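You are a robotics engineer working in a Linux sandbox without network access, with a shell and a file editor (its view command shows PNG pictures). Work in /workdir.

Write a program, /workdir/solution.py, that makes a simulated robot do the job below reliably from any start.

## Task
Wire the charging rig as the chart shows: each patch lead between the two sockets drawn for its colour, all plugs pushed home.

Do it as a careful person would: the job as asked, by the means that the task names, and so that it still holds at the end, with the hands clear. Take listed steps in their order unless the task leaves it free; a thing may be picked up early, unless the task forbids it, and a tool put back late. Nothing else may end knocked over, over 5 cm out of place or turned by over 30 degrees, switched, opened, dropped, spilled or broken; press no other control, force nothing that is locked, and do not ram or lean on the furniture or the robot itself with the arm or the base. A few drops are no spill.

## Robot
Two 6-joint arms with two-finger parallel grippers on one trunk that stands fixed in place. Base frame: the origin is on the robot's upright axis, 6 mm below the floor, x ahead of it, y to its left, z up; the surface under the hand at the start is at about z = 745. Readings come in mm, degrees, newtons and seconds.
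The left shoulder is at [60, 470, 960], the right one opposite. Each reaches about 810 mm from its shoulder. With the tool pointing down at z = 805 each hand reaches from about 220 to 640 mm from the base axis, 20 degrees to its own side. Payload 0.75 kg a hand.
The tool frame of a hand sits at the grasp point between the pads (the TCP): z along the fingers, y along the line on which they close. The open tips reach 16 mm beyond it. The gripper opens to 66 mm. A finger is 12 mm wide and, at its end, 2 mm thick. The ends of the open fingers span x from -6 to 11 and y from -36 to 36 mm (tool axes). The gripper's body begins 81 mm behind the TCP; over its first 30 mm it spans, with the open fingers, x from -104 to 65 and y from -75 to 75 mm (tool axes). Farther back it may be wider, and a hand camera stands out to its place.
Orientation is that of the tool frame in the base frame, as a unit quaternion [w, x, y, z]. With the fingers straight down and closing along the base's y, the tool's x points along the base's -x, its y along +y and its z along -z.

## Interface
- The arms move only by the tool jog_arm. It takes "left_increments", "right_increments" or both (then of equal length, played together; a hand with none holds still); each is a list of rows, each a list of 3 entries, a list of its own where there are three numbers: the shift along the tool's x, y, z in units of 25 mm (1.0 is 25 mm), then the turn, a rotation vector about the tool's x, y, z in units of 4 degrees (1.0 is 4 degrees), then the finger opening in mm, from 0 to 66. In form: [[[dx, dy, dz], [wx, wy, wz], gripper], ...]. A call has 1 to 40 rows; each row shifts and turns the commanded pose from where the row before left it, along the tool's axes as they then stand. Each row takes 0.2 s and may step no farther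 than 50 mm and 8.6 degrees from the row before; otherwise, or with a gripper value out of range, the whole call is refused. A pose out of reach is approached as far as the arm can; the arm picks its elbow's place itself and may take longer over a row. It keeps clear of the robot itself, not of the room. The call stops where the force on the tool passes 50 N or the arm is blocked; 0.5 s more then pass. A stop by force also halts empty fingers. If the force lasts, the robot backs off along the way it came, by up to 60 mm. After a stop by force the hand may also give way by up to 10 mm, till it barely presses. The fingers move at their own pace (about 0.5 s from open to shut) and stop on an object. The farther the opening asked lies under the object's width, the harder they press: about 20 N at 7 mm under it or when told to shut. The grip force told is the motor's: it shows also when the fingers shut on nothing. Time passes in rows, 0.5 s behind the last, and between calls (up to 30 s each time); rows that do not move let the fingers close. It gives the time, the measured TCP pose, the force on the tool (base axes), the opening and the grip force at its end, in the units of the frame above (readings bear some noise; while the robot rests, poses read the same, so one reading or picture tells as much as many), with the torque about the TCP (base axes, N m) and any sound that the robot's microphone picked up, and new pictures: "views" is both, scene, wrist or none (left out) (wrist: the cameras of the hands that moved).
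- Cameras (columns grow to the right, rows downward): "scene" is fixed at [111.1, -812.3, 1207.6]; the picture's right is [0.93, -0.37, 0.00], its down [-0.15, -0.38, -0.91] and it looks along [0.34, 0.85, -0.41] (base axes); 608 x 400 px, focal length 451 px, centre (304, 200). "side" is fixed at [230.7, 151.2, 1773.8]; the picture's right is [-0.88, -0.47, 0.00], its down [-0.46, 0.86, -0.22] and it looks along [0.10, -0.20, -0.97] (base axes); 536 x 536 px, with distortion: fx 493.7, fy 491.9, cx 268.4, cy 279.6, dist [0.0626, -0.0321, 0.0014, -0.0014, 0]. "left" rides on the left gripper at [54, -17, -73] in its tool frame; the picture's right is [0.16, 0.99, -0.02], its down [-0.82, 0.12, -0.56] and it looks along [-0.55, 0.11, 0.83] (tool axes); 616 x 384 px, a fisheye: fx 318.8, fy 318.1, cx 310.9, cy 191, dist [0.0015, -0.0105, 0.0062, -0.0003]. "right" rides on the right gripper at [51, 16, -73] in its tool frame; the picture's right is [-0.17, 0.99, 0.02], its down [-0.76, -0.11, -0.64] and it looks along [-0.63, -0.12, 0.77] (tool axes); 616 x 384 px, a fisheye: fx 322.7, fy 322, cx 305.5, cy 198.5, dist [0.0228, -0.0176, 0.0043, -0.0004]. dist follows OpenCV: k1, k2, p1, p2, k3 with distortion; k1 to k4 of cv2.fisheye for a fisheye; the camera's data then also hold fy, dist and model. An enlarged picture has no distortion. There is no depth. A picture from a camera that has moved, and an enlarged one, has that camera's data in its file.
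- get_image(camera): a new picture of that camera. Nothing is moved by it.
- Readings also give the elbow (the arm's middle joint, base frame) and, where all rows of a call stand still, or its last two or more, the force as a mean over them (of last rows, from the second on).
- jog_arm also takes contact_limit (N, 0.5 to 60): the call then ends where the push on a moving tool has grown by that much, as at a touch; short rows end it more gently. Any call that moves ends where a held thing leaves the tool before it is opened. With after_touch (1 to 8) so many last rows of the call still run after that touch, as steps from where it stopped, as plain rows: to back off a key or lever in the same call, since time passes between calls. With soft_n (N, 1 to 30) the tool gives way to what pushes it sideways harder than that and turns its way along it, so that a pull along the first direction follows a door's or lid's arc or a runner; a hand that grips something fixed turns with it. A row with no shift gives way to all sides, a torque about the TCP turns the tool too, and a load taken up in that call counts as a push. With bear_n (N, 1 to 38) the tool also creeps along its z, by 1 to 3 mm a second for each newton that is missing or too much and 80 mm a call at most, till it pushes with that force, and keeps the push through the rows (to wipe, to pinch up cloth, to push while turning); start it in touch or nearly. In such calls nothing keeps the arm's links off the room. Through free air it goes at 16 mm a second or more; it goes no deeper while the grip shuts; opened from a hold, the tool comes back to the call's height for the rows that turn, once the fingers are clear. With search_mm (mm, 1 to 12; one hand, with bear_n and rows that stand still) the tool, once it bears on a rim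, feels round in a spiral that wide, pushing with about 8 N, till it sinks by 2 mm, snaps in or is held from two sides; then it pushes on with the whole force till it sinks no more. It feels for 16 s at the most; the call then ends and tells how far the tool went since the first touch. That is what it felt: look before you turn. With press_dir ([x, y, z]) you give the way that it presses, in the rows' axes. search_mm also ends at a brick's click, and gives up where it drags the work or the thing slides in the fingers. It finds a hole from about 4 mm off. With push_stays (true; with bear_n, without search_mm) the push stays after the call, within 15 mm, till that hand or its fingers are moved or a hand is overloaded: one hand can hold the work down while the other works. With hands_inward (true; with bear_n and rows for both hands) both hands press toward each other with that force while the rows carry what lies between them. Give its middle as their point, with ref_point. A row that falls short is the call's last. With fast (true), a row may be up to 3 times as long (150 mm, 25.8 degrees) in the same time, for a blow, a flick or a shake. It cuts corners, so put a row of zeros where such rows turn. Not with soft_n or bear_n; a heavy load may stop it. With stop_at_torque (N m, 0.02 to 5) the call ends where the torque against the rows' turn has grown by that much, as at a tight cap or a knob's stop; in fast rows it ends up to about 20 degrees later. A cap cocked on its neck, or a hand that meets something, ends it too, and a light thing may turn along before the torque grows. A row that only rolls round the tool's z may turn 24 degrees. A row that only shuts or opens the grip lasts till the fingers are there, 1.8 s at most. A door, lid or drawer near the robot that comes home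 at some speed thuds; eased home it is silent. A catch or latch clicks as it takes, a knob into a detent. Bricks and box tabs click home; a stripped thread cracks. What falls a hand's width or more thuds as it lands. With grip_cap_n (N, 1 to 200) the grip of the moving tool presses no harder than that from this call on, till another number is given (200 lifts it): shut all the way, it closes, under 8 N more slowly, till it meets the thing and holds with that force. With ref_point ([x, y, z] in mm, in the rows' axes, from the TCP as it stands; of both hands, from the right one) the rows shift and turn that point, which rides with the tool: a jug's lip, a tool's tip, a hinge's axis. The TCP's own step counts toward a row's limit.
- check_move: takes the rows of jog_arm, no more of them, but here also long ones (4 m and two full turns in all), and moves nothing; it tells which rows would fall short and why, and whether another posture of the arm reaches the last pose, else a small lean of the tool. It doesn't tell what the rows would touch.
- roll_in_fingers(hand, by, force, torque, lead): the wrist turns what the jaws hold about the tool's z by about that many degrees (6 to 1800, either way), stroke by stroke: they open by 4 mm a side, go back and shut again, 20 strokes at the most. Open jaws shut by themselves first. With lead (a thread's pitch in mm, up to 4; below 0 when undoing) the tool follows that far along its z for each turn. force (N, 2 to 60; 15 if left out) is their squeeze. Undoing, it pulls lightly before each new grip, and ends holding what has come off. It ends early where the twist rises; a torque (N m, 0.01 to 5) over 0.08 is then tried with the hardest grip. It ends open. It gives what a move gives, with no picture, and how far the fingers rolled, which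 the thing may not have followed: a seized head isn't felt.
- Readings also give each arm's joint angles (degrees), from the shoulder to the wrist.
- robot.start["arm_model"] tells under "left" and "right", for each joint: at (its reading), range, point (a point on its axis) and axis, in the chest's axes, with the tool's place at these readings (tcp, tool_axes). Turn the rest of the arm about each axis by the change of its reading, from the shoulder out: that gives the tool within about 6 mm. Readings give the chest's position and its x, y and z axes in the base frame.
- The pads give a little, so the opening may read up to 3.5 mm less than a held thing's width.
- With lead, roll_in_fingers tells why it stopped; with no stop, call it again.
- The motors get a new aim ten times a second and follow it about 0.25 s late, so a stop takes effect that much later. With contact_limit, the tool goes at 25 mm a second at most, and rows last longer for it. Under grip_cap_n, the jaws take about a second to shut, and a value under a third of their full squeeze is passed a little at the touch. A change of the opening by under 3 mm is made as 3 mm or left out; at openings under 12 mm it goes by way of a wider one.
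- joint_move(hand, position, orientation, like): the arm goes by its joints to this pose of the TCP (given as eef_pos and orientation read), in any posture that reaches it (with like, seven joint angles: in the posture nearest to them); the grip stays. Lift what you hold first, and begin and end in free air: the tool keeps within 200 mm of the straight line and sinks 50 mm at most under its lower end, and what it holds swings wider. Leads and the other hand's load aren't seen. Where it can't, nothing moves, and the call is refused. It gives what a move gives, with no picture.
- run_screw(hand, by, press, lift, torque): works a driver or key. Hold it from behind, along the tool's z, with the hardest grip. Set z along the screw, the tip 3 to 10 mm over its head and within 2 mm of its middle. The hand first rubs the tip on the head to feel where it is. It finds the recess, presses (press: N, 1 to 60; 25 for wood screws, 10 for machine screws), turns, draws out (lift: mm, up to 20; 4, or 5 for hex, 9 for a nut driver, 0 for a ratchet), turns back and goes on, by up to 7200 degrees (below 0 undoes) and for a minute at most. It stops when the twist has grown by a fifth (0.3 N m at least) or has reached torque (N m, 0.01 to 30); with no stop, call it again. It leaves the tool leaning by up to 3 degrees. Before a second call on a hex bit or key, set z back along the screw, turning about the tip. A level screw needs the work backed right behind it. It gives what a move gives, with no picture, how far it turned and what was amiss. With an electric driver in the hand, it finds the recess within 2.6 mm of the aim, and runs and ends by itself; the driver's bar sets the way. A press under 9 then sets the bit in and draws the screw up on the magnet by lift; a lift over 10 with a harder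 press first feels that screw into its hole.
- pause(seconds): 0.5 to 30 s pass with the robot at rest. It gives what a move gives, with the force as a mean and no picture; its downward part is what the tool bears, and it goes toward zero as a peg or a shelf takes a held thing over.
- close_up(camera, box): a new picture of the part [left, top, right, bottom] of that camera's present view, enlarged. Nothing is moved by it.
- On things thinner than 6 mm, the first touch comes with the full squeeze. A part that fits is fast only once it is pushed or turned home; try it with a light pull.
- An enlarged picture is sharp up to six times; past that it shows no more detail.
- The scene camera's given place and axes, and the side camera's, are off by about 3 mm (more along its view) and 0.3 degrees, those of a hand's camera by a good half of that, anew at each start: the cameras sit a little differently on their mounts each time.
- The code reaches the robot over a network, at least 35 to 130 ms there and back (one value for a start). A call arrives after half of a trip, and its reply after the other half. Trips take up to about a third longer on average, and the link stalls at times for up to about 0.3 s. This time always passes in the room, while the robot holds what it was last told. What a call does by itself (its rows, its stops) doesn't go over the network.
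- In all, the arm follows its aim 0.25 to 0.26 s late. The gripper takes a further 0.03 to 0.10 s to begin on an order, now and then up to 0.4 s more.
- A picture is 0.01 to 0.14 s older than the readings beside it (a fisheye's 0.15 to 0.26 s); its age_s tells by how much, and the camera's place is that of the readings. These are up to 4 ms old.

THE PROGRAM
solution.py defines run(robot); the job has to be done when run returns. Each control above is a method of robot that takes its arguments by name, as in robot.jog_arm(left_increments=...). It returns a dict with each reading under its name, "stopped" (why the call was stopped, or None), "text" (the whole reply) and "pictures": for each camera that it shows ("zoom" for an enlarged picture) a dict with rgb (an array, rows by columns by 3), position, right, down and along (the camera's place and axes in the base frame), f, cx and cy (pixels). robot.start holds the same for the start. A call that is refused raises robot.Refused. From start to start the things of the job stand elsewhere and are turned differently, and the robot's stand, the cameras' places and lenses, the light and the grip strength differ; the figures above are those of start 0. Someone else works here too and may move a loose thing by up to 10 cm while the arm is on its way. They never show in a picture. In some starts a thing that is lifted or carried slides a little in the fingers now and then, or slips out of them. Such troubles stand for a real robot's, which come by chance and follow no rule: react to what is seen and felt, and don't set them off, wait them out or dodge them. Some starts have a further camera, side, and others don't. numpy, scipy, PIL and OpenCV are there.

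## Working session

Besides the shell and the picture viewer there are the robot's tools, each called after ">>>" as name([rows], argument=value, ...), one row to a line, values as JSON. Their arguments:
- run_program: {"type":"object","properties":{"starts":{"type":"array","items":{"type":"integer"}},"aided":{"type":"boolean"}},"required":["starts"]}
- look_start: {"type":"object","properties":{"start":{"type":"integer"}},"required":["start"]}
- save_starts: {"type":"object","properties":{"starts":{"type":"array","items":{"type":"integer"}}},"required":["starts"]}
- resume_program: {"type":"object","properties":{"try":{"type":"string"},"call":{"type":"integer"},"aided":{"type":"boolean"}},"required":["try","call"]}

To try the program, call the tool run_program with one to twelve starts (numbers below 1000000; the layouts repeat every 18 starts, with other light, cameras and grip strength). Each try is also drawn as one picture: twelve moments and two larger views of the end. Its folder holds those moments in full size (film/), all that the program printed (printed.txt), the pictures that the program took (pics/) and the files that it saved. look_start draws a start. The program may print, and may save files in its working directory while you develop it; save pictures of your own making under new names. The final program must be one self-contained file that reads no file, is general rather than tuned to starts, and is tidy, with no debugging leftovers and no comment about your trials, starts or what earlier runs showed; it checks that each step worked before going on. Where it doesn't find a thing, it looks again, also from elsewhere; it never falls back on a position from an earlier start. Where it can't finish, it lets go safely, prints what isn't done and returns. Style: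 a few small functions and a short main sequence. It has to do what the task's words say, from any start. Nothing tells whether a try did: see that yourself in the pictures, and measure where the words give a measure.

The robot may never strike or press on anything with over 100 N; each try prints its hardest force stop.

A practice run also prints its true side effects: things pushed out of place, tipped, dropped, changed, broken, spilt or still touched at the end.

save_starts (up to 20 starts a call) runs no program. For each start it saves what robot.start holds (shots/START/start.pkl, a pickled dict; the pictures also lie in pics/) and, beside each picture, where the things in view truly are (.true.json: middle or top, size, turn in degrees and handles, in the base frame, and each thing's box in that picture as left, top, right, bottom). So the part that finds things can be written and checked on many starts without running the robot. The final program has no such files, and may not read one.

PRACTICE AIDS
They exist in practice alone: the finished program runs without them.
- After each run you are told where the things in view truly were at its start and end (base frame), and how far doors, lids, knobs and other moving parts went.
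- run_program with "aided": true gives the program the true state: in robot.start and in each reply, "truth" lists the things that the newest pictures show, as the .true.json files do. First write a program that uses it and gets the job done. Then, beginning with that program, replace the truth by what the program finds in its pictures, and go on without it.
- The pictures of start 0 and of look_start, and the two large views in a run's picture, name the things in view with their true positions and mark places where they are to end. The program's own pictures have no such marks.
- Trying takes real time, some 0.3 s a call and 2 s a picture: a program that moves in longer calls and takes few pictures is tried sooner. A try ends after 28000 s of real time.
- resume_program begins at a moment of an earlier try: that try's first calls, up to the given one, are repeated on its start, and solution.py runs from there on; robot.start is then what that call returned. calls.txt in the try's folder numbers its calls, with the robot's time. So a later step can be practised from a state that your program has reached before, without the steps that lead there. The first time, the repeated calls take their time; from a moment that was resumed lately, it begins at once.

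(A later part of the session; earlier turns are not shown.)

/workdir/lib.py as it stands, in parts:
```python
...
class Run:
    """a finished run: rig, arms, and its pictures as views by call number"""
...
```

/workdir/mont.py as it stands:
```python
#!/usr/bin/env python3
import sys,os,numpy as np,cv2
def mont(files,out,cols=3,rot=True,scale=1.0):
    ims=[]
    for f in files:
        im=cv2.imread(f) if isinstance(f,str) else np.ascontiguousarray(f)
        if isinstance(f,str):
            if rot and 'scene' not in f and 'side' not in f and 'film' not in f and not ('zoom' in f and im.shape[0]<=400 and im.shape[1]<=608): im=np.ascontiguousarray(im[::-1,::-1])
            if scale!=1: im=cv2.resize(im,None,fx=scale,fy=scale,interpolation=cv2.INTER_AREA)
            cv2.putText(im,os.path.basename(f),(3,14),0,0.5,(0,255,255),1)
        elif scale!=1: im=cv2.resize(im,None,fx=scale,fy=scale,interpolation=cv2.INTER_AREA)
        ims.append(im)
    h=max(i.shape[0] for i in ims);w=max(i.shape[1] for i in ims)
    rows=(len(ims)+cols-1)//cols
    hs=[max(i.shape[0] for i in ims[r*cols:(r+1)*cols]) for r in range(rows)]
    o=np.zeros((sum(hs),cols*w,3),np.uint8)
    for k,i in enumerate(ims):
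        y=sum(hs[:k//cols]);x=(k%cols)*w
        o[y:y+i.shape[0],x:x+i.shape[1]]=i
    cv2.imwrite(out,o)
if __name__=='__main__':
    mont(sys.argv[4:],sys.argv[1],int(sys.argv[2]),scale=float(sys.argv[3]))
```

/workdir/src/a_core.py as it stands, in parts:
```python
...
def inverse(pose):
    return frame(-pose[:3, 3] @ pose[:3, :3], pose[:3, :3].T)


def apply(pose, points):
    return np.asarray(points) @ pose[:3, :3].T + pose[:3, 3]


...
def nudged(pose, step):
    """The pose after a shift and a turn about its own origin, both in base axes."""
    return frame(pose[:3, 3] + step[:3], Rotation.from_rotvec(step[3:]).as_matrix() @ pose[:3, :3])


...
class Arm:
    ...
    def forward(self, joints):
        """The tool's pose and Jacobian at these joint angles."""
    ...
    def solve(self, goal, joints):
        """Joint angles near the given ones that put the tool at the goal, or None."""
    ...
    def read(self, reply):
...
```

```bash
cd /workdir && cat src/b_calib.py src/c_rig.py src/d_plug.py src/e_fit.py
```

```text
# ---------------------------------------------------------------- self-calibration

def features(view):
    """Rays (camera axes) and descriptors of keypoints, found as an upright camera would see them."""
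    ahead = grid([450], 750 - np.arange(1500), 330 - np.arange(1100)).swapaxes(0, 1)
    grey = np.sqrt(view.rgb.mean(2) * 255).astype(np.uint8)
    image, mask = view.sample(ahead + view.pose[:3, 3], grey, view.clear())
    keys, notes = cv2.SIFT_create(contrastThreshold=0.02).detectAndCompute(image, cv2.erode(mask, np.ones((15, 15))))
    small = [k for k, key in enumerate(keys) if key.size < 16]
    if len(small) < 15:
        return np.zeros((0, 3)), None
    rays = np.array([(450, 750.25 - keys[k].pt[0], 330.25 - keys[k].pt[1]) for k in small])
    return unit(rays) @ view.pose[:3, :3], notes[small]


def matches(first, second):
    """Pairs of indices of the keypoints that two views have in common."""
    (rays_a, notes_a), (rays_b, notes_b) = first, second
    if notes_a is None or notes_b is None:
        return np.zeros((0, 2), int)
    pairs = np.array([(best.queryIdx, best.trainIdx) for best, other in cv2.BFMatcher().knnMatch(notes_a, notes_b, 2)
                      if best.distance < 0.65 * other.distance], int).reshape(-1, 2)
    if len(pairs) < 15:
        return pairs[:0]
    a, b = rays_a[pairs[:, 0]], rays_b[pairs[:, 1]]
    _, fits = cv2.findEssentialMat(a[:, :2] / a[:, 2:], b[:, :2] / b[:, 2:], np.eye(3), cv2.RANSAC, 0.999, 0.003)
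    return pairs[fits.ravel() > 0] if fits is not None and fits.sum() >= 12 else pairs[:0]


def tracks(views):
    """For each sighting of a point that several views show: the view, the point's number and the ray."""
    found = [features(view) for view in views]
    owner = np.concatenate([[k] * len(rays) for k, (rays, _) in enumerate(found)]).astype(int)
    first = np.searchsorted(owner, range(len(views)))
    links = np.vstack([matches(found[i], found[j]) + first[[i, j]]
                       for i, j in itertools.combinations(range(len(views)), 2)
                       if np.linalg.norm(views[i].pose[:3, 3] - views[j].pose[:3, 3]) < 260])
    _, point = connected_components(sparse.coo_matrix((np.ones(len(links)), links.T), (len(owner),) * 2))
    rays = np.vstack([rays for rays, _ in found])
    seen_by = np.bincount(np.unique(np.c_[point, owner], axis=0)[:, 0])
    keep = ((seen_by >= 3) & (seen_by == np.bincount(point)))[point]
    if keep.sum() < 200:
        raise Trouble("the cameras show too little to measure by")
    return owner[keep], np.unique(point[keep], return_inverse=True)[1], rays[keep]


def block_rows(blocks, columns, width):
    """A sparse matrix with one block in each row of blocks."""
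    count, rows, size = blocks.shape
    return sparse.bsr_matrix((blocks, columns, np.arange(count + 1)), (count * rows, width * size)).tocsr()


def calibrate(arms, views):
    """Fit each arm's joint offsets and camera mount to the pictures; gives the points seen in them."""
    owner, point, rays = tracks(views)
    count, degree = point.max() + 1, np.radians(1)
    spread = np.r_[np.tile([2.5 * degree] * 6 + [2] * 3 + [0.25 * degree] * 3, len(arms)),
                   np.tile([0.3] * 3 + [0.1 * degree] * 3, len(views))]
    prior = np.r_[spread ** -2, np.zeros(3 * count)]
    which_arm = [arms.index(view.arm) for view in views]
    play_of, points = np.zeros((len(views), 6)), None
    for tolerance in np.maximum(0.06 * 0.75 ** np.arange(24), 0.0015):
        poses = np.array([nudged(view.pose, own) for view, own in zip(views, play_of)])[owner]
        seen = np.einsum("nij,nj->ni", poses[:, :3, :3], rays)
        if points is None:
            ends = poses[:, :3, 3] + 300 * seen
            points = np.transpose([np.bincount(point, end) for end in ends.T]) / np.bincount(point)[:, None]
        towards = points[point] - poses[:, :3, 3]
        distance, bearing = np.linalg.norm(towards, axis=1), unit(towards)
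        miss = np.linalg.norm(bearing - seen, axis=1)
        weight = (1.4 / np.hypot(tolerance, miss))[:, None, None]
        by_point = weight * (np.eye(3) - bearing[:, :, None] * bearing[:, None]) / distance[:, None, None]
        by_view = block_rows(np.concatenate([-by_point, weight * np.cross(np.eye(3), seen[:, None])], 2), owner, len(views))
        by_arm = by_view @ block_rows(np.array([view.sensitivity for view in views]), which_arm, len(arms))
        jacobian = sparse.hstack([by_arm, by_view, block_rows(by_point, point, count)])
        state = np.r_[np.ravel([(arm.offsets, arm.mount) for arm in arms]), play_of.ravel(), points.ravel()]
        state -= spsolve((jacobian.T @ jacobian + sparse.diags(prior + 1e-4)).tocsc(),
                         jacobian.T @ (weight[:, 0] * (bearing - seen)).ravel() + prior * state)
        for arm, own in zip(arms, state[:12 * len(arms)].reshape(-1, 2, 6)):
            arm.offsets, arm.mount = own
        play_of, points = state[12 * len(arms):len(spread)].reshape(-1, 6), state[len(spread):].reshape(-1, 3)
        for view in views:
            view.place()
    globals()["PLAY"] = play_of; DBG("calib", len(owner), count, np.median(miss) * 320, (miss < .003).mean(), play_of[:, :3].std(0), np.degrees(play_of[:, 3:].std(0)), np.bincount(owner[miss < .003], minlength=len(views)))
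    return points[np.bincount(point, miss > 0.003) == 0]


# ---------------------------------------------------------------- the rig

def sweep(arms, aside):
    """Pictures of the bench from well above it, with both hands in many postures."""
    views = []
    for y in (400, 270, 140, 10):
        for x, z, tilt, yaw in ((330, 950, -10, 0), (400, 890, 12, 20), (370, 920, 30, -20)):
            move_together({arm: [shift(x + aside, y - 205 + 205 * arm.side + aside / 2, z - aside / 3) @ hand_down(tilt, yaw)] for arm in arms})
            views += [look(arm) for arm in arms]
    return views


def park(arm):
    """Draw the hand up and back toward its shoulder, then out of the other hand's way."""
    inward = 60 * unit(arm.pivots[0, :2] - arm.pose[:2, 3])
    rise = [shift(*inward, BENCH + 150 - arm.pose[2, 3]) @ arm.pose] if arm.pose[2, 3] < BENCH + 140 else []
    move(arm, *rise, shift(330, 440 * arm.side, BENCH + 230) @ hand_down(10))


def near_views(arm, sockets):
    """Pictures of the sockets that the arm reaches, in the postures that it will work in."""
    views = []
    for k, socket in enumerate(sockets[::arm.side]):
        for back, up, tilt, yaw in ((70, 35, 20, 0), (110, 70, 5, -25))[k % 2], ((90, 50, 35, -25), (80, 60, 25, 20))[k % 2]:
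            goals = [socket @ shift(-back, 0, up) @ hand_down(tilt, yaw * arm.side, -roll * arm.side) for roll in (0, 15, 25)]
            goals = [goal for goal in goals if arm.ease(goal) > 8]
            if goals:
                move(arm, goals[0])
                views.append(look(arm))
    park(arm)
    return views


def find_panel(points):
    """The upright plane that the instruments' fronts share, as a frame with x into them and z = 0 at its origin."""
    flat = points[(points[:, 2] > BENCH) & (points[:, 2] < BENCH + 120) & (points[:, 0] < 750), :2]
    on = np.zeros(len(flat), bool)
    for yaw in np.radians(np.arange(-35, 35, 0.25)):
        depth = flat @ (np.cos(yaw), np.sin(yaw))
        near = np.abs(depth[:, None] - depth) < 2
        on = max(on, *near, key=np.count_nonzero)
    if on.sum() < 25:
        raise Trouble("the rig's front is not in sight")
    slope, x = least_squares(lambda fit: np.polyval(fit, flat[on, 1]) - flat[on, 0],
                             np.polyfit(flat[on, 1], flat[on, 0], 1), loss="cauchy", f_scale=0.4).x
    DBG("panel", on.sum(), len(flat), x, -np.degrees(np.arctan(slope)))
    return shift(x) @ turn("z", -np.degrees(np.arctan(slope)))


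def mosaic(views, points, normal, balanced=False):
    """One picture of a flat grid of points, blended from the views that see it best.

    If balanced, each view's colours count relative to the commonest one in it.
    """
    total, weights = 0, 1e-30
    for view in views:
        colour, clear = view.sample(points, np.sqrt(view.rgb / np.float32(255)), ndimage.distance_transform_edt(np.pad(view.clear(), 1))[1:-1, 1:-1])
        if balanced and clear.any():
            colour /= np.median(colour[clear > 0], 0)
        towards = points - view.pose[:3, 3]
        weight = (clear.clip(0, 30) * (np.abs(towards @ normal) / (towards ** 2).sum(-1)) ** 4)[..., None]
        total, weights = total + colour * weight, weights + weight
    return (total / weights).astype(np.float32)


def roundness(image, radius):
    """For each pixel, the share of the contrast near it that depends on the distance from it alone."""
    rings = np.hypot(*np.ogrid[-radius:radius + 1, -radius:radius + 1]).round()
    disc = (rings <= radius) / np.count_nonzero(rings <= radius)
    mean = cv2.filter2D(image, -1, disc)
    whole = cv2.filter2D(image ** 2, -1, disc) - mean ** 2
    radial = sum((cv2.filter2D(image, -1, (rings == r) / (rings == r).sum()) - mean) ** 2 * disc[rings == r].sum()
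                 for r in range(radius + 1))
    return radial.sum(2) / (whole.sum(2) + 1e-3)


def row_of_twelve(score):
    """Rows and columns of the twelve best peaks that stand in one line, from left to right."""
    peaks = np.argwhere((score == ndimage.maximum_filter(score, 40)) & (score > 0.3))
    peaks = peaks[np.argsort(-score[tuple(peaks.T)])]
    rows = [peaks[np.abs(peaks[:, 0] - row) <= 8] for row in peaks[:, 0]]
    best = max(rows, key=lambda row: score[tuple(row[:12].T)].sum(), default=[])
    DBG("rings", score[tuple(np.transpose(best))][[0, 10, 11, min(12, len(best) - 1)]] if len(best) else None)
    if len(best) < 12:
        raise Trouble("not all twelve sockets are in sight")
    return best[np.argsort(best[:12, 1])]


def find_sockets(views, points):
    panel = find_panel(points)
    face = apply(panel, grid([0], np.arange(600, -600, -0.5), BENCH + np.arange(80, 0, -0.5)).swapaxes(0, 1))
    rings = row_of_twelve(roundness(mosaic(views, face, panel[:3, 0]), 22))
    return [frame(face[row, column], panel[:3, :3]) for row, column in rings]


def chart_frame(points, sockets):
    """The card that leans behind the rig, as a frame in its middle with x into it."""
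    middle = (sockets[0] + sockets[-1]) / 2
    local = apply(inverse(middle), points)
    local = local[(local[:, 0] > 100) & (np.abs(local[:, 1]) < 330) & (local[:, 2] > 40)]
    if len(local) < 8:
        raise Trouble("the chart is not in sight")

    def card(fit):
        return frame(np.median(local, 0)) @ turn("ZY", *fit[1:]) @ shift(fit[0])

    fit = least_squares(lambda fit: apply(inverse(card(fit)), local)[:, 0], [1, 1, 25], loss="cauchy", f_scale=2)
    return middle @ card(fit.x)


def read_chart(views, card):
    """The colour of the lead that the chart draws to each socket."""
    image = mosaic(views, apply(card, grid([0], np.arange(400, -400, -0.5), np.arange(150, -150, -0.5)).swapaxes(0, 1)),
                   card[:3, 0])
    ring = -np.exp(-(np.hypot(*np.ogrid[-20:21, -20:21]) - 10) ** 2 / 14).astype(np.float32)
    inks = []
    for row, column in row_of_twelve(cv2.matchTemplate(image.mean(2)[:-40], ring, cv2.TM_CCOEFF_NORMED)) + 20:
        across = image[row + 32:row + 52, column - 22:column + 23].mean(0) ** 2
        shade = 1 - across / np.percentile(across, 75, axis=0)
        inks.append(shade[12 + shade[12:-12].sum(1).argmax()])
    likeness = unit(np.array(inks)) @ unit(1 - np.repeat(list(INKS.values()), 2, axis=0)).T
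    sockets, ends = linear_sum_assignment(-likeness)
    DBG("chart", ends // 2, likeness[sockets, ends]); globals()["INK"] = np.array(inks)
    if likeness[sockets, ends].min() < 0.93:
        raise Trouble("the chart's colours are unclear")
    return [list(INKS)[end // 2] for end in ends]


class Rig:
    """The sockets, the colours that belong in them, and the mat before them at the height of a lying plug."""

    def __init__(self, sockets, colours):
        self.sockets, self.colours = sockets, colours
        self.filled = {}
        self.size = np.linalg.norm(sockets[6] - sockets[9]) / 132
        self.mat = (sockets[0] + sockets[-1]) / 2 @ shift(z=-38.5 * self.size)

    def vacant(self, colour):
        return [k for k, own in enumerate(self.colours) if own == colour and k not in self.filled]

    def contains(self, points, margin):
        """Which of the points lie within the row of instruments."""
        x, y, z = np.moveaxis(apply(inverse(self.mat), points), -1, 0)
        return (x > -margin) & (np.abs(y) < 342 * self.size + margin) & (z < 108 + margin)

    def twin(self, k):
        """The socket at the other end of socket k's lead."""
        return next(self.sockets[other] for other, own in enumerate(self.colours) if own == self.colours[k] and other != k)


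def survey(arms):
    """Calibrate the arms, find the sockets and read the chart; look again from elsewhere if that fails."""
    views = []
    for aside in (0, -30, -60):
        try:
            views += sweep(arms, aside)
            sockets = find_sockets(views, calibrate(arms, views))
            park(arms[1])
            for arm in arms:
                views += near_views(arm, sockets)
            points = calibrate(arms, views)
            sockets = find_sockets(views, points)
            return Rig(sockets, read_chart(views, chart_frame(points, sockets)))
        except Trouble as trouble:
            DBG("TROUBLE", trouble)
            reason = trouble
    raise reason


# ---------------------------------------------------------------- seeing leads and plugs

# Each lead's colour against the mat: the logarithms of red and of blue over green.
TINTS = {"red": (1.15, -0.17), "yellow": (0.2, -0.8), "purple": (0.6, 0.7), "blue": (-0.45, 0.5), "green": (-0.65, -0.4)}


class Leads:
    """Maps of a level patch, one for each colour: how much each millimetre looks like that lead; 1 and more is sure."""

    def __init__(self, rig, views, pose, xs, ys):
        self.views, self.corner = views, pose @ shift(xs[0], ys[0])
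        points = apply(pose, grid(xs, ys, [0]))
        picture = mosaic(views, points, (0, 0, 1), balanced=True)
        picture[rig.contains(points, 3) | ~picture.any(-1)] = 1
        ratio = np.log(0.94 * picture ** 2 + 0.06)
        tint = ratio[..., ::2] - ratio[..., 1:2] - np.float32([0.1, 0])
        tints = np.float32(list(TINTS.values()))
        nearest = (tint @ unit(tints).T).argmax(-1)
        self.maps = {colour: ((tint @ own / (own @ own) - 0.35) / 0.3).clip(0, 2) * (nearest == k)
                     for k, (colour, own) in enumerate(zip(TINTS, tints))}
        dark = ((tint[..., 0] - ratio.max(-1) - 0.1) / 0.3).clip(0, 3)
        self.maps["black"] = dark * (3 - 6 * np.linalg.norm(tint, axis=-1)).clip(0, 1)

    def share(self, pose, xs, ys, colours=INKS):
        """The share of some places, given in a pose's frame, that leads of these colours take up."""
        places = apply(inverse(self.corner) @ pose, grid(xs, ys, [0])).T[:2]
        return np.max([ndimage.map_coordinates(self.maps[colour], places, order=1) for colour in colours], 0).clip(0, 1).mean()

    def plugs(self, colour):
        """Scores and poses of a lead's plugs, the clearest first: thick parts with a cord behind them."""
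        thick = cv2.morphologyEx(self.maps[colour], cv2.MORPH_OPEN, cv2.getStructuringElement(cv2.MORPH_ELLIPSE, (9, 9)))
        thick, thin = thick.clip(0, 1), (self.maps[colour] - thick - 0.2).clip(0, 1)
        middles = np.argwhere((cv2.erode(thick, np.ones((5, 5))) > 0.4) & (cv2.blur(thick, (41, 41)) < 0.7))
        middles, yaws = middles[::len(middles) // 2500 + 1], np.arange(0, 360, 5)

        def mean(values, xs, ys, part=np.eye(4)):
            part = (apply(part, grid(xs, ys, [0])).reshape(-1, 3) @ (1, 1j, 0) + 14) * np.exp(1j * np.radians(yaws))[:, None]
            rows, columns = (middles[:, k, None, None] + 60 + way.round().astype(int) for k, way in enumerate((part.real, part.imag)))
            return np.pad(values, 60)[rows, columns].mean(-1)

        behind, ahead = (np.max([mean(thin, range(4, 27, 3), [0], shift(x) @ turn("z", way + bend)) for bend in range(-36, 37, 9)], 0)
                         for x, way in ((-35, 180), (7, 0)))
        scores = (0.7 * mean(thick, range(-28, 0, 3), (-4.5, 0, 4.5)) - 0.7 * mean(thick, range(-35, 8, 6), (-11, 11))
                  - 0.2 * mean(thick, (-42, 7), (-5, 0, 5)) + 0.4 * behind - 0.15 * ahead)
        found = []
        while scores.size and scores.max() > 0.4:
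            k, yaw = np.unravel_index(scores.argmax(), scores.shape)
            found.append((scores.max(), self.corner @ shift(*middles[k]) @ turn("z", yaws[yaw]) @ shift(14)))
            apart = (middles - middles[k]) @ (1, 1j) / np.exp(1j * np.radians(yaws[yaw]))
            scores[(np.abs(apart.real) < 32) & (np.abs(apart.imag) < 13)] = 0
        return found

    def cord(self, colour):
        """Poses on a lead's cord, each with its x along it."""
        smooth = ndimage.gaussian_filter(self.maps[colour].clip(0, 1), 2)
        by_x, by_y = np.gradient(smooth)
        yaws = np.angle(ndimage.gaussian_filter((by_y - 1j * by_x) ** 2, 4), deg=True) / 2
        ridge = (smooth > 0.4) & (smooth > 0.95 * ndimage.maximum_filter(smooth, 3)) & (ndimage.uniform_filter(smooth, 21) < 0.35)
        return [self.corner @ shift(*place) @ turn("z", yaws[tuple(place)]) for place in np.argwhere(ridge)[::5]]


def scan(arms, rig, count):
    """The leads on the whole mat, seen from other places each time."""
    views = []
    for x, y, tilt in ((-240, 105, 0), (-205, -105, 16)):
        goals = {arm: rig.mat @ shift(x, y * (-1) ** count + (0, 35, -35)[count % 3] + 205 * arm.side, 200) for arm in arms}
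        move_together({arm: [shift(y=arm.side * max(-arm.side * goal[1, 3], 0)) @ goal @ hand_down(tilt)] for arm, goal in goals.items()})
        views += [look(arm) for arm in arms]
    return Leads(rig, views, rig.mat, range(-255, 50), range(-394, 480))


# Sections through a plug's square body: x and half its width.
BODY = np.array([(-30, 4), (-26, 6), (0, 6)])


def plug_edges(eye):
    """Short strokes along those edges of a plug that show from a place in the plug's frame."""
    corners = np.array([[(x, half * y, half * z) for y, z in ((1, 1), (1, -1), (-1, -1), (-1, 1))] for x, half in BODY])
    edges = [(ring[k], ring[k - 1]) for ring in corners for k in range(4)] + list(zip(*corners[:2])) + list(zip(*corners[1:]))
    for side in unit(np.cross((1, 0, 0), eye)) * [[-1], [1]]:
        edges += [(2 * side, 2 * side + (14, 0, 0)), (3.2 * side - (30, 0, 0), 2.2 * side - (38, 0, 0))]
    dots = [np.linspace(a, b, 2 + int(np.linalg.norm((a - b) * (0.5, 1, 1)))) for a, b in edges]
    strokes = np.vstack([np.stack([row[:-1], row[1:]], 1) for row in dots])
    sight = strokes.mean(1) + np.geomspace(0.5, 50, 20)[:, None, None] * unit(eye - strokes.mean(1))
    hidden = np.abs(sight[..., 1:]).max(-1) < np.interp(sight[..., 0], *BODY.T, left=0, right=0) - 0.05
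    return strokes[~hidden.any(0)]


def edge_field(view, blur):
    """The edges in a picture as complex numbers: their softened contrast, and twice their direction."""
    image = cv2.GaussianBlur(np.log(view.rgb + np.float32(12)), None, blur)
    down, right = np.gradient(image * blur, axis=(0, 1))
    squares = (down - 1j * right) ** 2
    near_finger = np.sign(view.in_tool[1:2, 3])
    return squares.sum(2) / (np.abs(squares).sum(2) + 2e-4) ** 0.8 * view.clear(-1.5, near_finger)


def fit_plug(views, guess, spread, size):
    """The pose near the guess at which a plug's edges match the pictures best, and how well they do."""
    random, steps, reach = np.random.default_rng(0), np.zeros((1, 6)), np.array(spread, float)
    for blur, count in ((1, 4000), (0.7, 2000), (0.5, 1500), (0.35, 1000), (0.25, 600), (0.2, 600), (0.2, 600)):
        steps = np.vstack([steps, random.choice(steps, count) + reach * random.normal(size=(count, 6))])
        turns = Rotation.from_rotvec(steps[:, 3:], degrees=True).as_matrix()
        poses = np.tile(np.eye(4), (len(steps), 1, 1))
        poses[:, :3, :3], poses[:, :3, 3] = turns, steps[:, :3]
        poses = guess @ shift(-15) @ poses @ shift(15)
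        scores = 0
        for view in views:
            eye = apply(inverse(poses[0]), view.pose[:3, 3])
            field = edge_field(view, blur * view.focal[0] / np.linalg.norm(eye))
            strokes = plug_edges(eye).reshape(-1, 3) * size
            ends = view.project(strokes @ poses[:, :3, :3].swapaxes(1, 2) + poses[:, None, :3, 3])
            column, row = np.moveaxis((ends[:, ::2] + ends[:, 1::2]) / 2, -1, 0)
            along = (ends[:, ::2] - ends[:, 1::2]) @ (1, -1j)
            scores = scores + (ndimage.map_coordinates(field, (row, column), order=1) * (along / np.abs(along)) ** 2).real.mean(1) / len(views)
        best = np.argsort(0.002 * ((steps / spread) ** 2).sum(1) - scores)[:count // 50]
        steps, reach = steps[best], np.minimum(reach, blur * np.array([1, 1, 1, 6, 4, 4])) * 0.8
    return poses[best[0]], scores[best[0]]
```

```bash
cd /workdir && cat lib.py rep.py seg.sh t8.py; ls runs/024*; ./seg.sh 024/0 160 172 2>&1 | head -30
```

```text
import glob as _g
for _f in sorted(_g.glob('/workdir/src/[a-y]_*.py')): exec(compile(open(_f).read(),_f,'exec'))
main=globals().pop('run',None)
exec(compile(open('/workdir/src/z_dev.py').read(),'z_dev','exec'))
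ECHO=True
import sys,os,glob,json
from mont import mont
class Fake:
    class Refused(Exception): pass
    def __init__(s,start): s.start=start
def load(folder):
    """log of a run with the pictures put back (lazily)"""
    log=pickle.load(open(folder+'/log.pkl','rb'))
    files={c:sorted(glob.glob(f'{folder}/pics/*_{c}.png'),key=lambda f:int(os.path.basename(f).split('_')[0])) for c in('left','right','zoom','scene','side')}
    class P(dict):
        def __missing__(s,k):
            if k!='rgb': raise KeyError(k)
            return np.ascontiguousarray(cv2.imread(s['file'])[...,::-1])
    for n,kw,r in log:
        for c in r['pictures']: r['pictures'][c]=P(r['pictures'][c],file=files[c].pop(0) if files[c] else None)
    return log
class Replay(Fake):
    def __init__(s,folder): s.log=load(folder); s.start=s.log[0][2]; s.k=0; NCALL[0]=0
    def __getattr__(s,name):
        def call(**kw):
            s.k+=1; NCALL[0]=s.k
            if s.k>=len(s.log) or s.log[s.k][0]!=name: raise StopIteration(f'replay ends at {s.k} {name}')
            s.last=s.log[s.k][2]; return s.last
        return call
def show(ims,cols=3,out='tmp/m.png',scale=1):
    o=[]
    for im in ims:
        im=np.asarray(im)
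        if im.dtype!=np.uint8: im=(im.astype(float)*(255 if np.nanmax(im)<=1.5 else 1)).clip(0,255).astype(np.uint8)
        o.append(np.dstack([im]*3) if im.ndim==2 else im[...,::-1])
    mont(o,out,cols,scale=scale)
def swept(s):
    rb=Replay(f'runs/008_start{s}');arms=[Arm(rb,'left'),Arm(rb,'right')]
    cal,P=pickle.load(open(f'tmp/cal{s}.pkl','rb'));V=sweep(arms)
    for a,c in zip(arms,cal): a.offsets,a.mount=c
    for v in V: v.place()
    return arms,V,P
def views_of(folder, cal_from=None, kinds=('zoom',)):
    """(call, View) for every hand picture of a run"""
    log=load(folder); st=log[0][2]
    cal=pickle.load(open((cal_from or folder)+'/state.pkl','rb'))[0]
    rb=Fake(st); arms={n:Arm(rb,n) for n in('left','right')}
    for a,c in zip(arms.values(),cal): a.offsets,a.mount=c[:2]
    out=[]
    for k,(n,kw,r) in enumerate(log):
        if 'left_eef_pos' in r:
            for a in arms.values(): a.read(r)
        if kw.get('camera') in arms:
            for c,p in r['pictures'].items():
                if (c if c=='zoom' else 'full') in kinds: out.append((k,View(arms[kw['camera']],p)))
    return out
def overlay(v,pose,size=1,col=(0,255,0),im=None):
    im=(np.sqrt(v.rgb/255.)*255).astype(np.uint8) if im is None else im
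    for a,b in v.project(apply(pose,plug_edges(apply(inverse(pose),v.pose[:3,3]))*size)):
        cv2.line(im,tuple(((a*.75+b*.25)*16).astype(int)),tuple(((a*.25+b*.75)*16).astype(int)),col,1,cv2.LINE_AA,4)
    return im
class Run:
    """a finished run: rig, arms, and its pictures as views by call number"""
    def __init__(s,name):
        s.dir=d='/workdir/runs/'+name; s.log=load(d)
        s.saves=sorted(int(f.split('state')[-1][:-4]) for f in glob.glob(d+'/state[0-9]*.pkl'))
        cal,(colours,vac),sockets=pickle.load(open(d+'/state%d.pkl'%s.saves[0],'rb'))
        rb=Fake(s.log[0][2]); s.arms=[Arm(rb,'left'),Arm(rb,'right')]
        for a,c in zip(s.arms,cal): a.offsets,a.mount=c[:2]
        s.rig=Rig(sockets,colours)
        s.fits=pickle.load(open(d+'/fits.pkl','rb')) if os.path.exists(d+'/fits.pkl') else []
        s.pics=[k for k,(n,kw,r) in enumerate(s.log) if kw.get('camera') in('left','right')]
        s.scans=[k for k in [n+6 for n in s.saves if n+6<len(s.log)] if [s.log[j][0] for j in range(k-4,k+1)]==['get_image','get_image','jog_arm','get_image','get_image']]
    def vacant(s,k): return pickle.load(open(s.dir+'/state%d.pkl'%max(n for n in s.saves if n<=k),'rb'))[1][1]
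    def view(s,k):
        n,kw,r=s.log[k]; a=s.arms[kw['camera']=='right']
        a.read([r for _,w,r in s.log[:k] if a.name+'_increments' in w][-1])
        return View(a,list(r['pictures'].values())[0])
    def scan(s,k): return [s.view(j) for j in(k-4,k-3,k-1,k)]
    def fitviews(s,f): return [s.view(k) for k in s.pics if k<=f[1] and k>f[1]-8 and s.log[k][0]=='close_up'][-f[2]:]
def mat_leads(R,k): return Leads(R.rig,R.scan(k),R.rig.mat,range(-255,50),range(-394,480))
def draw_map(R,k,mark=True):
    V=R.scan(k); area=apply(R.rig.mat,grid(range(-265,25),range(-480,480),[0])); im=(mosaic(V,area,(0,0,1),True)*150).clip(0,255).astype(np.uint8); L=mat_leads(R,k)
    im=np.ascontiguousarray(im[::-1,::-1]); o=apply(inverse(R.rig.mat),area[-1,-1])
    for c in L.maps if mark else []:
        for sc,p in L.plugs(c)[:4]:
            a,b=[tuple((o-apply(inverse(R.rig.mat)@p,(x,0,0)))[1::-1].astype(int)) for x in(-14,20)]
            cv2.arrowedLine(im,a,b,(255,255,255),1,cv2.LINE_AA,0,.2); cv2.putText(im,'%s%d'%(c[0] if c!='black' else 'k',sc*100),(a[0]+6,a[1]+25),0,.38,(255,255,255),1,cv2.LINE_AA)
    cv2.putText(im,R.dir.split('start')[-1]+': '+str(k),(5,285),0,.5,(255,0,0),1)
    return im
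"""rep.py RUN: one line per round"""
import sys,glob,re
for d in sorted(glob.glob('/workdir/runs/%s*'%sys.argv[1])):
    L=open(d+'/dbg.txt').read().split('\n'); print('==',d.split('/')[-1],open(d+'/printed.txt').read().strip()[-150:]); rounds=[]
    for l in L:
        if ' SAVE ' in l: rounds.append([])
        if rounds: rounds[-1].append(l)
    if not rounds: print('\n'.join(x[:200] for x in L[-8:]))
    for r in rounds:
        g=lambda w:[l for l in r if re.match(r'\[\d+\] '+w,l)]
        nums=lambda l:[float(x) for x in re.findall(r'-?\d+\.?\d*',l.split(' ',2)[2])]
        job=g('JOB'); o=r[0].split()[0]
        if job: w=job[0].split(); n=nums(job[0]); o+=' %s>%s %s%s (%d,%d,%d) t%d'%(w[2],w[3],w[4][0],'' if w[5]=='True' else ' RELAY',n[1],n[2],n[6],n[7])
        o+=' m'+'/'.join('%d'%(100*nums(l)[6]) for l in g('(fit1|fit2|hand)'))
        if g('probe'): o+=' probes%d'%len(g('probe'))
        if g('approach'): o+=' up%d,out%d'%tuple(nums(g('approach')[0]))
        if g('push'): sn=[l.split()[2] for l in g('push') if 'snap' in l]; o+=' F'+(','.join(sn) if sn else g('push')[-1].split()[2]+' NOSNAP')
        if g('home'): o+=' home '+' '.join('%.1f/%d'%(nums(l)[0],100*nums(l)[6]) for l in g('home'))
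        ex=g('(TROUBLE|STOP|Traceback|NOTE)')
        for l in ex: o+=' | '+l[:110]
        odd=ex or (g('approach') and nums(g('approach')[0])[1]>30) or 'NOSNAP' in o or 'RELAY' in o or len(g('probe'))>2 or (job and len(g('home'))>1) or not job
        if len(sys.argv)>2 or odd: print(o)
        if g('Traceback'): print('\n'.join(r[-9:]))
#!/bin/bash
# seg.sh RUN from to
awk -v a=$2 -v b=$3 '{n=substr($1,2,length($1)-2)+0} n>=a&&n<=b' /workdir/runs/$1/dbg.txt | grep -v " spot \| SAVE " | tr -s ' ' | cut -c1-130
from lib import *
R=Run(sys.argv[1]); sel=sys.argv[2:]; ims=[]
for f in R.fits:
    if f[0] in sel or str(f[1]) in sel:
        for v in R.fitviews(f):
            im=np.ascontiguousarray(overlay(v,f[3],f[4])[::-1,::-1]); cv2.putText(im,'%s %d'%f[:2],(5,25),0,.8,(255,255,0),2); ims.append(cv2.resize(im,(460,460),interpolation=cv2.INTER_AREA))
show(ims,4)
runs/024_start0:
calls.txt
dbg.txt
film
film.png
fits.pkl
log.pkl
pics
printed.txt
solution.py
state135.pkl
state154.pkl
state171.pkl
state93.pkl

runs/024_start1:
calls.txt
dbg.txt
film
film.png
fits.pkl
log.pkl
pics
printed.txt
solution.py
state138.pkl
state171.pkl
state207.pkl
state230.pkl
state262.pkl
state294.pkl
state340.pkl
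state99.pkl

runs/024_start2:
calls.txt
dbg.txt
film
film.png
fits.pkl
log.pkl
pics
printed.txt
solution.py
state101.pkl
state134.pkl
state167.pkl
state186.pkl
state221.pkl
state252.pkl
state286.pkl
state317.pkl
state351.pkl
state383.pkl
state402.pkl
state433.pkl
state465.pkl
state482.pkl

runs/024_start3:
calls.txt
dbg.txt
film
film.png
fits.pkl
log.pkl
pics
printed.txt
solution.py
state122.pkl
state154.pkl
state185.pkl
state218.pkl
state251.pkl
state284.pkl
state316.pkl
state343.pkl
state379.pkl
state396.pkl
state91.pkl

runs/024_start4:
calls.txt
dbg.txt
film
film.png
fits.pkl
log.pkl
pics
printed.txt
solution.py
state122.pkl
state153.pkl
state185.pkl
state218.pkl
state249.pkl
state281.pkl
state313.pkl
state332.pkl
state369.pkl
state403.pkl
state422.pkl
state452.pkl
state483.pkl
state549.pkl
state581.pkl
state91.pkl

runs/024_start5:
calls.txt
dbg.txt
film
film.png
fits.pkl
log.pkl
pics
printed.txt
solution.py
state127.pkl
state160.pkl
state193.pkl
state227.pkl
state260.pkl
state293.pkl
state326.pkl
state341.pkl
state95.pkl

runs/024_start6:
calls.txt
dbg.txt
film
film.png
fits.pkl
log.pkl
pics
printed.txt
solution.py
state121.pkl
state152.pkl
state184.pkl
state215.pkl
state246.pkl
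state279.pkl
state296.pkl
state89.pkl

runs/024_start8:
calls.txt
dbg.txt
film
film.png
fits.pkl
log.pkl
pics
printed.txt
solution.py
state125.pkl
state157.pkl
state189.pkl
state222.pkl
state255.pkl
state287.pkl
state320.pkl
state355.pkl
state422.pkl
state454.pkl
state486.pkl
state519.pkl
state552.pkl
state93.pkl
awk: fatal: cannot open file `/workdir/runs/024/0/dbg.txt' for reading: No such file or directory
```

```bash
cd /workdir && cat > t15.py <<'EOF'
from lib import *
def trace(name,a,b):
    R=Run(name); f=[f for f in R.fits if f[0]=='lying' and f[1]<=b][-1]; plug=f[3]
    print(name,f[1])
    for k in range(a,b+1):
        n,kw,r=R.log[k]
        for arm in R.arms:
            if arm.name+'_increments' in kw:
                arm.read(r); p=inverse(plug)@arm.pose
                print(k,arm.name,len(kw[arm.name+'_increments']),'tip',apply(p,(11,0,16)).round(1),'q',np.degrees(arm.joints).round(1),'F',arm.force,'gap',arm.gap)
if __name__=='__main__':
    trace(sys.argv[1],int(sys.argv[2]),int(sys.argv[3]))
EOF
for a in "0 164 171" "3 389 396" "6 289 296" "2 475 482"; do set -- $a; ./seg.sh 024_start$1 $2 $3; python t15.py 024_start$1 $2 $3; done
```

```text
[164] fit1 [ -54.2 -105.7 1.1 -1.6 -1.7 -1.4] 0.38 [-2.2 1.3 1.1 -1.6 -1.7 -1.4] 2
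[164] JOB purple 7 right True [ -54.2 -105.7 1.1 0. 0. -1.4] 26.00
[164] approach 3 0
[166] fit2 [ -54.2 -105.8 0.8 -1.1 -0.6 -1.2] 0.36
[171] down [-0.7 9.3 10. 0.9 -1. 1.8] [ 2.5 3.6 18.9] 10 3
[171] TROUBLE something lies under the fingers
024_start0 166
165 right 8 tip [-40.4  -1.9  42.9] q [ 49.7  27.2 106.3 -37.1  38.8  85. ] F [0.9 0.8 3.5] gap 20.9
167 right 8 tip [-28.   -0.4  13.6] q [ 48.8  32.3 104.6 -41.4  36.   88. ] F [0.6 0.6 3.2] gap 20.9
168 right 5 tip [-26.2   6.9   5.7] q [ 49.1  33.9 103.8 -43.1  34.6  89.7] F [-3. -3.  4.] gap 20.9
169 right 5 tip [-25.8   7.6   4.4] q [ 49.1  34.  104.  -43.8  34.   89.9] F [-5.5 -0.6 17.4] gap 21.4
170 right 5 tip [-24.   10.1   4.2] q [ 49.   34.4 103.3 -43.5  34.   89.8] F [-11.5  -8.2  17.5] gap 21.8
171 right 5 tip [-23.6   8.6   4.2] q [ 48.9  34.2 103.9 -44.2  33.4  89.8] F [ 2.5  3.6 18.9] gap 20.4
[389] fit1 [ -80.5 -192.5 0.7 -0.3 -1.5 -11.1] 0.42 [-0.5 1.8 0.7 -0.1 -1.5 3.9] 2
[389] JOB green 11 right True [ -80.5 -192.5 0.7 0. 0. -11.1] 26.00
[389] approach 3 0
[391] fit2 [ -80.3 -192. -0.3 0. -0.3 -10.6] 0.40
[396] down [ 0.6 7.6 10.1 0.8 -1. 0.9] [-1.6 1.2 19.3] 10 3
[396] TROUBLE something lies under the fingers
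024_start3 391
390 right 8 tip [-43.8   1.8  42.4] q [ 46.   30.9 101.  -33.5  38.1  80.4] F [2.8 3.2 1.2] gap 21.1
392 right 9 tip [-27.4   2.5  17. ] q [ 44.4  35.3  99.4 -36.7  34.5  82.2] F [-1.4 -0.9  3.7] gap 21.1
393 right 6 tip [-25.6   5.5   5.7] q [ 44.4  37.   99.  -38.4  32.9  84.2] F [-2.9 -3.1  2.6] gap 21.1
394 right 5 tip [-23.2   7.5   5.1] q [ 44.3  37.4  98.6 -38.8  32.6  84.7] F [-8.7 -6.7 12.2] gap 21.6
395 right 5 tip [-22.7   7.4   4.7] q [ 44.2  37.4  98.5 -38.9  32.5  84. ] F [-2.1  1.3 15.4] gap 21.2
396 right 5 tip [-22.3   7.4   4.4] q [ 44.2  37.4  98.6 -39.1  32.3  84.3] F [-1.6  1.2 19.3] gap 21.1
[289] fit1 [ -18.6 -242.6 0.9 -0.3 -2.1 -3.2] 0.40 [-3.4 -0.6 0.9 -0.2 -2.1 1.8] 2
[289] JOB green 11 right True [ -18.6 -242.6 0.9 0. 0. -3.2] 32.00
[289] approach 3 0
[291] fit2 [ -18.7 -242.6 -1.4 1.3 0.1 -4.6] 0.28
[296] down [ 1.1 11. 11.9 0.6 -1.3 1.7] [ 3.6 6.5 16.9] 10 3
[296] TROUBLE something lies under the fingers
024_start6 291
290 right 10 tip [-42.3   2.5  41. ] q [ 30.3  28.3 108.6 -46.4  23.9  75. ] F [3.2 2.6 1. ] gap 21.4
292 right 9 tip [-22.8   5.6  22.4] q [ 28.9  32.8 105.5 -51.1  21.   80.8] F [-7.4 -2.3  7.2] gap 21.1
293 right 7 tip [-24.9   8.7   9.2] q [ 29.2  34.5 105.8 -56.   19.2  84.9] F [-3.6  1.4  9. ] gap 20.2
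294 right 6 tip [-21.7  11.2   6.2] q [ 29.3  35.4 104.9 -56.7  19.2  86.5] F [-14.    0.7  17.7] gap 20.8
295 right 6 tip [-21.7  10.7   6.1] q [ 29.2  35.4 104.9 -56.7  19.2  85.7] F [-1.9  2.2 15.6] gap 20.2
296 right 6 tip [-21.8  10.4   6. ] q [ 29.3  35.4 105.1 -57.9  19.2  86.8] F [ 3.6  6.5 16.9] gap 19.8
[475] fit1 [-40.6 333. 1.7 -0.7 -1.4 28.1] 0.48 [ 0.9 2.6 1.7 -1. -1.2 3.1] 2
[475] JOB yellow 4 left True [-40.6 333. 1.7 0. 0. 28.1] 26.00
[475] approach 3 0
[477] fit2 [-40.5 332.9 0.8 0.1 -0.1 28.1] 0.44
[482] down [ 0. -5.3 6.7 -1.7 -0.9 1.1] [-14.5 3.8 22.3] 10 3
[482] TROUBLE something lies under the fingers
024_start2 477
476 left 13 tip [-40.8  -2.3  45.8] q [ 34.3  14.2 130.4 -45.7  34.5 109.5] F [ 1.4 -1.7  1.8] gap 20.7
478 left 9 tip [-27.   -1.8  13.6] q [ 31.8  20.7 129.1 -52.3  30.4 114.8] F [-1.   0.2  4.8] gap 20.3
479 left 5 tip [-24.7  -3.3   4.5] q [ 31.6  22.5 129.1 -56.6  29.  119.6] F [-3.6  0.9 11.9] gap 19.9
480 left 5 tip [-22.4  -6.3   1.2] q [ 31.7  23.4 128.7 -58.9  28.6 122.3] F [-18.9   5.4  20.9] gap 18.7
481 left 4 tip [-23.1  -5.4   1. ] q [ 31.7  23.3 129.  -59.1  28.5 123. ] F [-11.5   1.5  20.9] gap 19.1
482 left 4 tip [-22.9  -5.9   0.8] q [ 31.8  23.4 128.8 -59.1  28.7 123.7] F [-14.5   3.8  22.3] gap 19.1
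```

```bash
cd /workdir && cat > t16.py <<'EOF'
from lib import *
def cmds(R):
    """for each jog call: arm, commanded joints, read joints"""
    out=[]
    for a in R.arms:
        a.read(R.log[0][2]); a.command=a.forward(a.joints)[0]
    for k,(n,kw,r) in enumerate(R.log):
        for a in R.arms:
            if a.name+'_increments' in kw:
                before=a.joints
                for s,w,g in kw[a.name+'_increments']:
                    a.command=a.command@nudged(np.eye(4),np.r_[np.array(s)*25,np.radians(w)*4])
                a.read(r); c=a.solve(a.command,a.joints)
                out.append((k,a,before,c,a.joints,a.force,a.gap))
                if r['stopped'] or 'out of reach' in r['text']: a.command=a.forward(a.joints)[0]
    return out
if __name__=='__main__':
    R=Run(sys.argv[1]); lo,hi=int(sys.argv[2]),int(sys.argv[3])
    for k,a,b,c,q,F,g in cmds(R):
        if lo<=k<=hi and c is not None and a.name==sys.argv[4]: print(k,a.name,'moved',np.degrees(q-b).round(2),'lag',np.degrees(c-q).round(2))
EOF
python t16.py 024_start0 155 171 right; python t16.py 024_start3 380 396 right;  python t16.py 024_start6 280 296 right; python t16.py 024_start2 466 482 left
```

```text
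155 right moved [ 47.02  21.55 -18.03  -0.43   5.24  50.93] lag [ 0.01  1.16 -1.33  0.36  0.94 -0.13]
158 right moved [-31.17 -31.43  30.75  -7.43 -12.92 -26.99] lag [ 0.63 -0.17  0.35 -0.63 -0.34  0.73]
162 right moved [ 15.41  60.91 -58.66   7.76  12.04   7.94] lag [-0.04  0.86 -0.29  0.17 -0.07 -0.35]
165 right moved [ 10.82  -3.45  24.49 -35.54 -30.25  42.83] lag [ 0.3   0.38  0.93 -0.27 -0.79  0.44]
167 right moved [-0.89  5.08 -1.64 -4.29 -2.78  3.05] lag [-0.11  0.65  0.41  0.07 -0.59 -0.17]
168 right moved [ 0.3   1.61 -0.8  -1.69 -1.39  1.73] lag [-0.1   0.83 -0.23  0.11 -0.57  0.01]
169 right moved [-0.    0.14  0.17 -0.71 -0.6   0.21] lag [-0.42  1.89  0.41  0.1  -0.63  0.36]
170 right moved [-0.06  0.35 -0.66  0.34  0.03 -0.18] lag [-0.36  1.8  -0.04 -0.12 -0.66  0.54]
171 right moved [-0.15 -0.23  0.56 -0.75 -0.59 -0.01] lag [-0.22  2.31  0.93  0.92 -0.06  0.56]
380 right moved [24.07 15.84 -9.93  0.51  3.87 20.87] lag [ 0.36  1.07 -0.97 -0.53  0.57  0.6 ]
383 right moved [ 26.02  24.5  -31.14 -14.3   -1.34  31.76] lag [ 0.43  0.06  0.18 -0.4  -0.14  0.37]
387 right moved [-21.89  14.77 -10.17  14.4    3.84 -24.97] lag [ 0.15  0.61 -0.75 -0.51  0.26  0.31]
390 right moved [ 10.97  -3.73  24.42 -35.15 -30.8   45.85] lag [ 0.14 -0.16  0.75 -0.69 -0.3   0.52]
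392 right moved [-1.58  4.33 -1.63 -3.24 -3.61  1.77] lag [-0.16  0.43  0.5  -0.36 -0.39  0.11]
393 right moved [-0.01  1.76 -0.43 -1.69 -1.57  1.97] lag [-0.25  0.54 -0.13 -0.15 -0.22 -0.12]
394 right moved [-0.08  0.34 -0.41 -0.43 -0.32  0.56] lag [-0.48  1.4  -0.31 -0.31 -0.51 -0.25]
395 right moved [-0.06  0.06 -0.04 -0.03 -0.09 -0.72] lag [-0.42  1.62  0.95 -0.19 -0.41  0.49]
396 right moved [-0.04  0.01  0.1  -0.28 -0.23  0.27] lag [-0.38  1.89  1.07  0.29 -0.17  0.21]
280 right moved [ 30.15 -19.96  13.35  -0.61   6.11  30.7 ] lag [ 0.26 -1.14 -0.49 -0.32  0.13 -0.08]
283 right moved [-23.33 -27.48  35.62  -8.65 -22.59 -18.74] lag [-0.6  -0.25  0.05 -0.87 -0.52 -0.9 ]
287 right moved [ -5.35  48.48 -54.15   9.16  20.75 -11.28] lag [-0.34  0.84 -0.83 -0.58 -0.11 -0.19]
290 right moved [  8.57  -8.84  37.25 -47.74 -48.27  53.4 ] lag [-0.11 -0.37  0.9  -1.84 -0.47  1.03]
292 right moved [-1.37  4.47 -3.1  -4.71 -2.83  5.78] lag [-0.29  0.83 -0.16 -1.94 -0.54  1.04]
293 right moved [ 0.28  1.7   0.33 -4.86 -1.81  4.14] lag [-0.9   1.34  0.5  -1.32  0.25  1.3 ]
294 right moved [ 0.08  0.91 -0.92 -0.74  0.02  1.6 ] lag [-1.22  1.75 -0.24 -1.89  0.31  0.89]
295 right moved [-0.03  0.    0.01  0.05  0.01 -0.8 ] lag [-1.19  2.04  0.87 -1.8   0.31  1.69]
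296 right moved [ 0.05 -0.02  0.22 -1.27 -0.06  1.05] lag [-1.24  2.35  0.89 -0.39  0.39  0.65]
466 left moved [ 18.44 -41.16  27.41  -0.02  12.59  18.56] lag [ 0.73 -0.13 -0.47 -0.91  1.12  1.05]
469 left moved [ 27.83  31.13 -31.4  -18.17  -4.09  34.4 ] lag [ 0.05  1.45 -1.24 -0.09  0.72  0.21]
473 left moved [-48.79   6.12   8.32  18.05  -8.84 -55.65] lag [ 0.15  0.78 -1.22 -0.72  0.99  1.11]
476 left moved [ 15.98   1.34  17.56 -47.79 -22.64  84.21] lag [ 0.31  0.73 -0.11 -0.    1.27 -0.11]
478 left moved [-2.45  6.52 -1.33 -6.64 -4.1   5.31] lag [ 0.09  0.61 -0.06 -0.56  0.65  0.28]
479 left moved [-0.17  1.78  0.01 -4.31 -1.36  4.74] lag [ 0.15  1.14 -0.04 -0.05  0.82 -0.23]
480 left moved [ 0.04  0.93 -0.4  -2.27 -0.36  2.74] lag [-0.37  1.66 -1.03  0.2   0.45 -1.19]
481 left moved [ 0.01 -0.09  0.25 -0.19 -0.1   0.72] lag [-0.38  1.95 -0.14  0.2   0.52 -0.89]
482 left moved [ 0.1   0.12 -0.14 -0.06  0.19  0.63] lag [-0.48  2.04 -0.84  0.4   0.84 -1.51]
```

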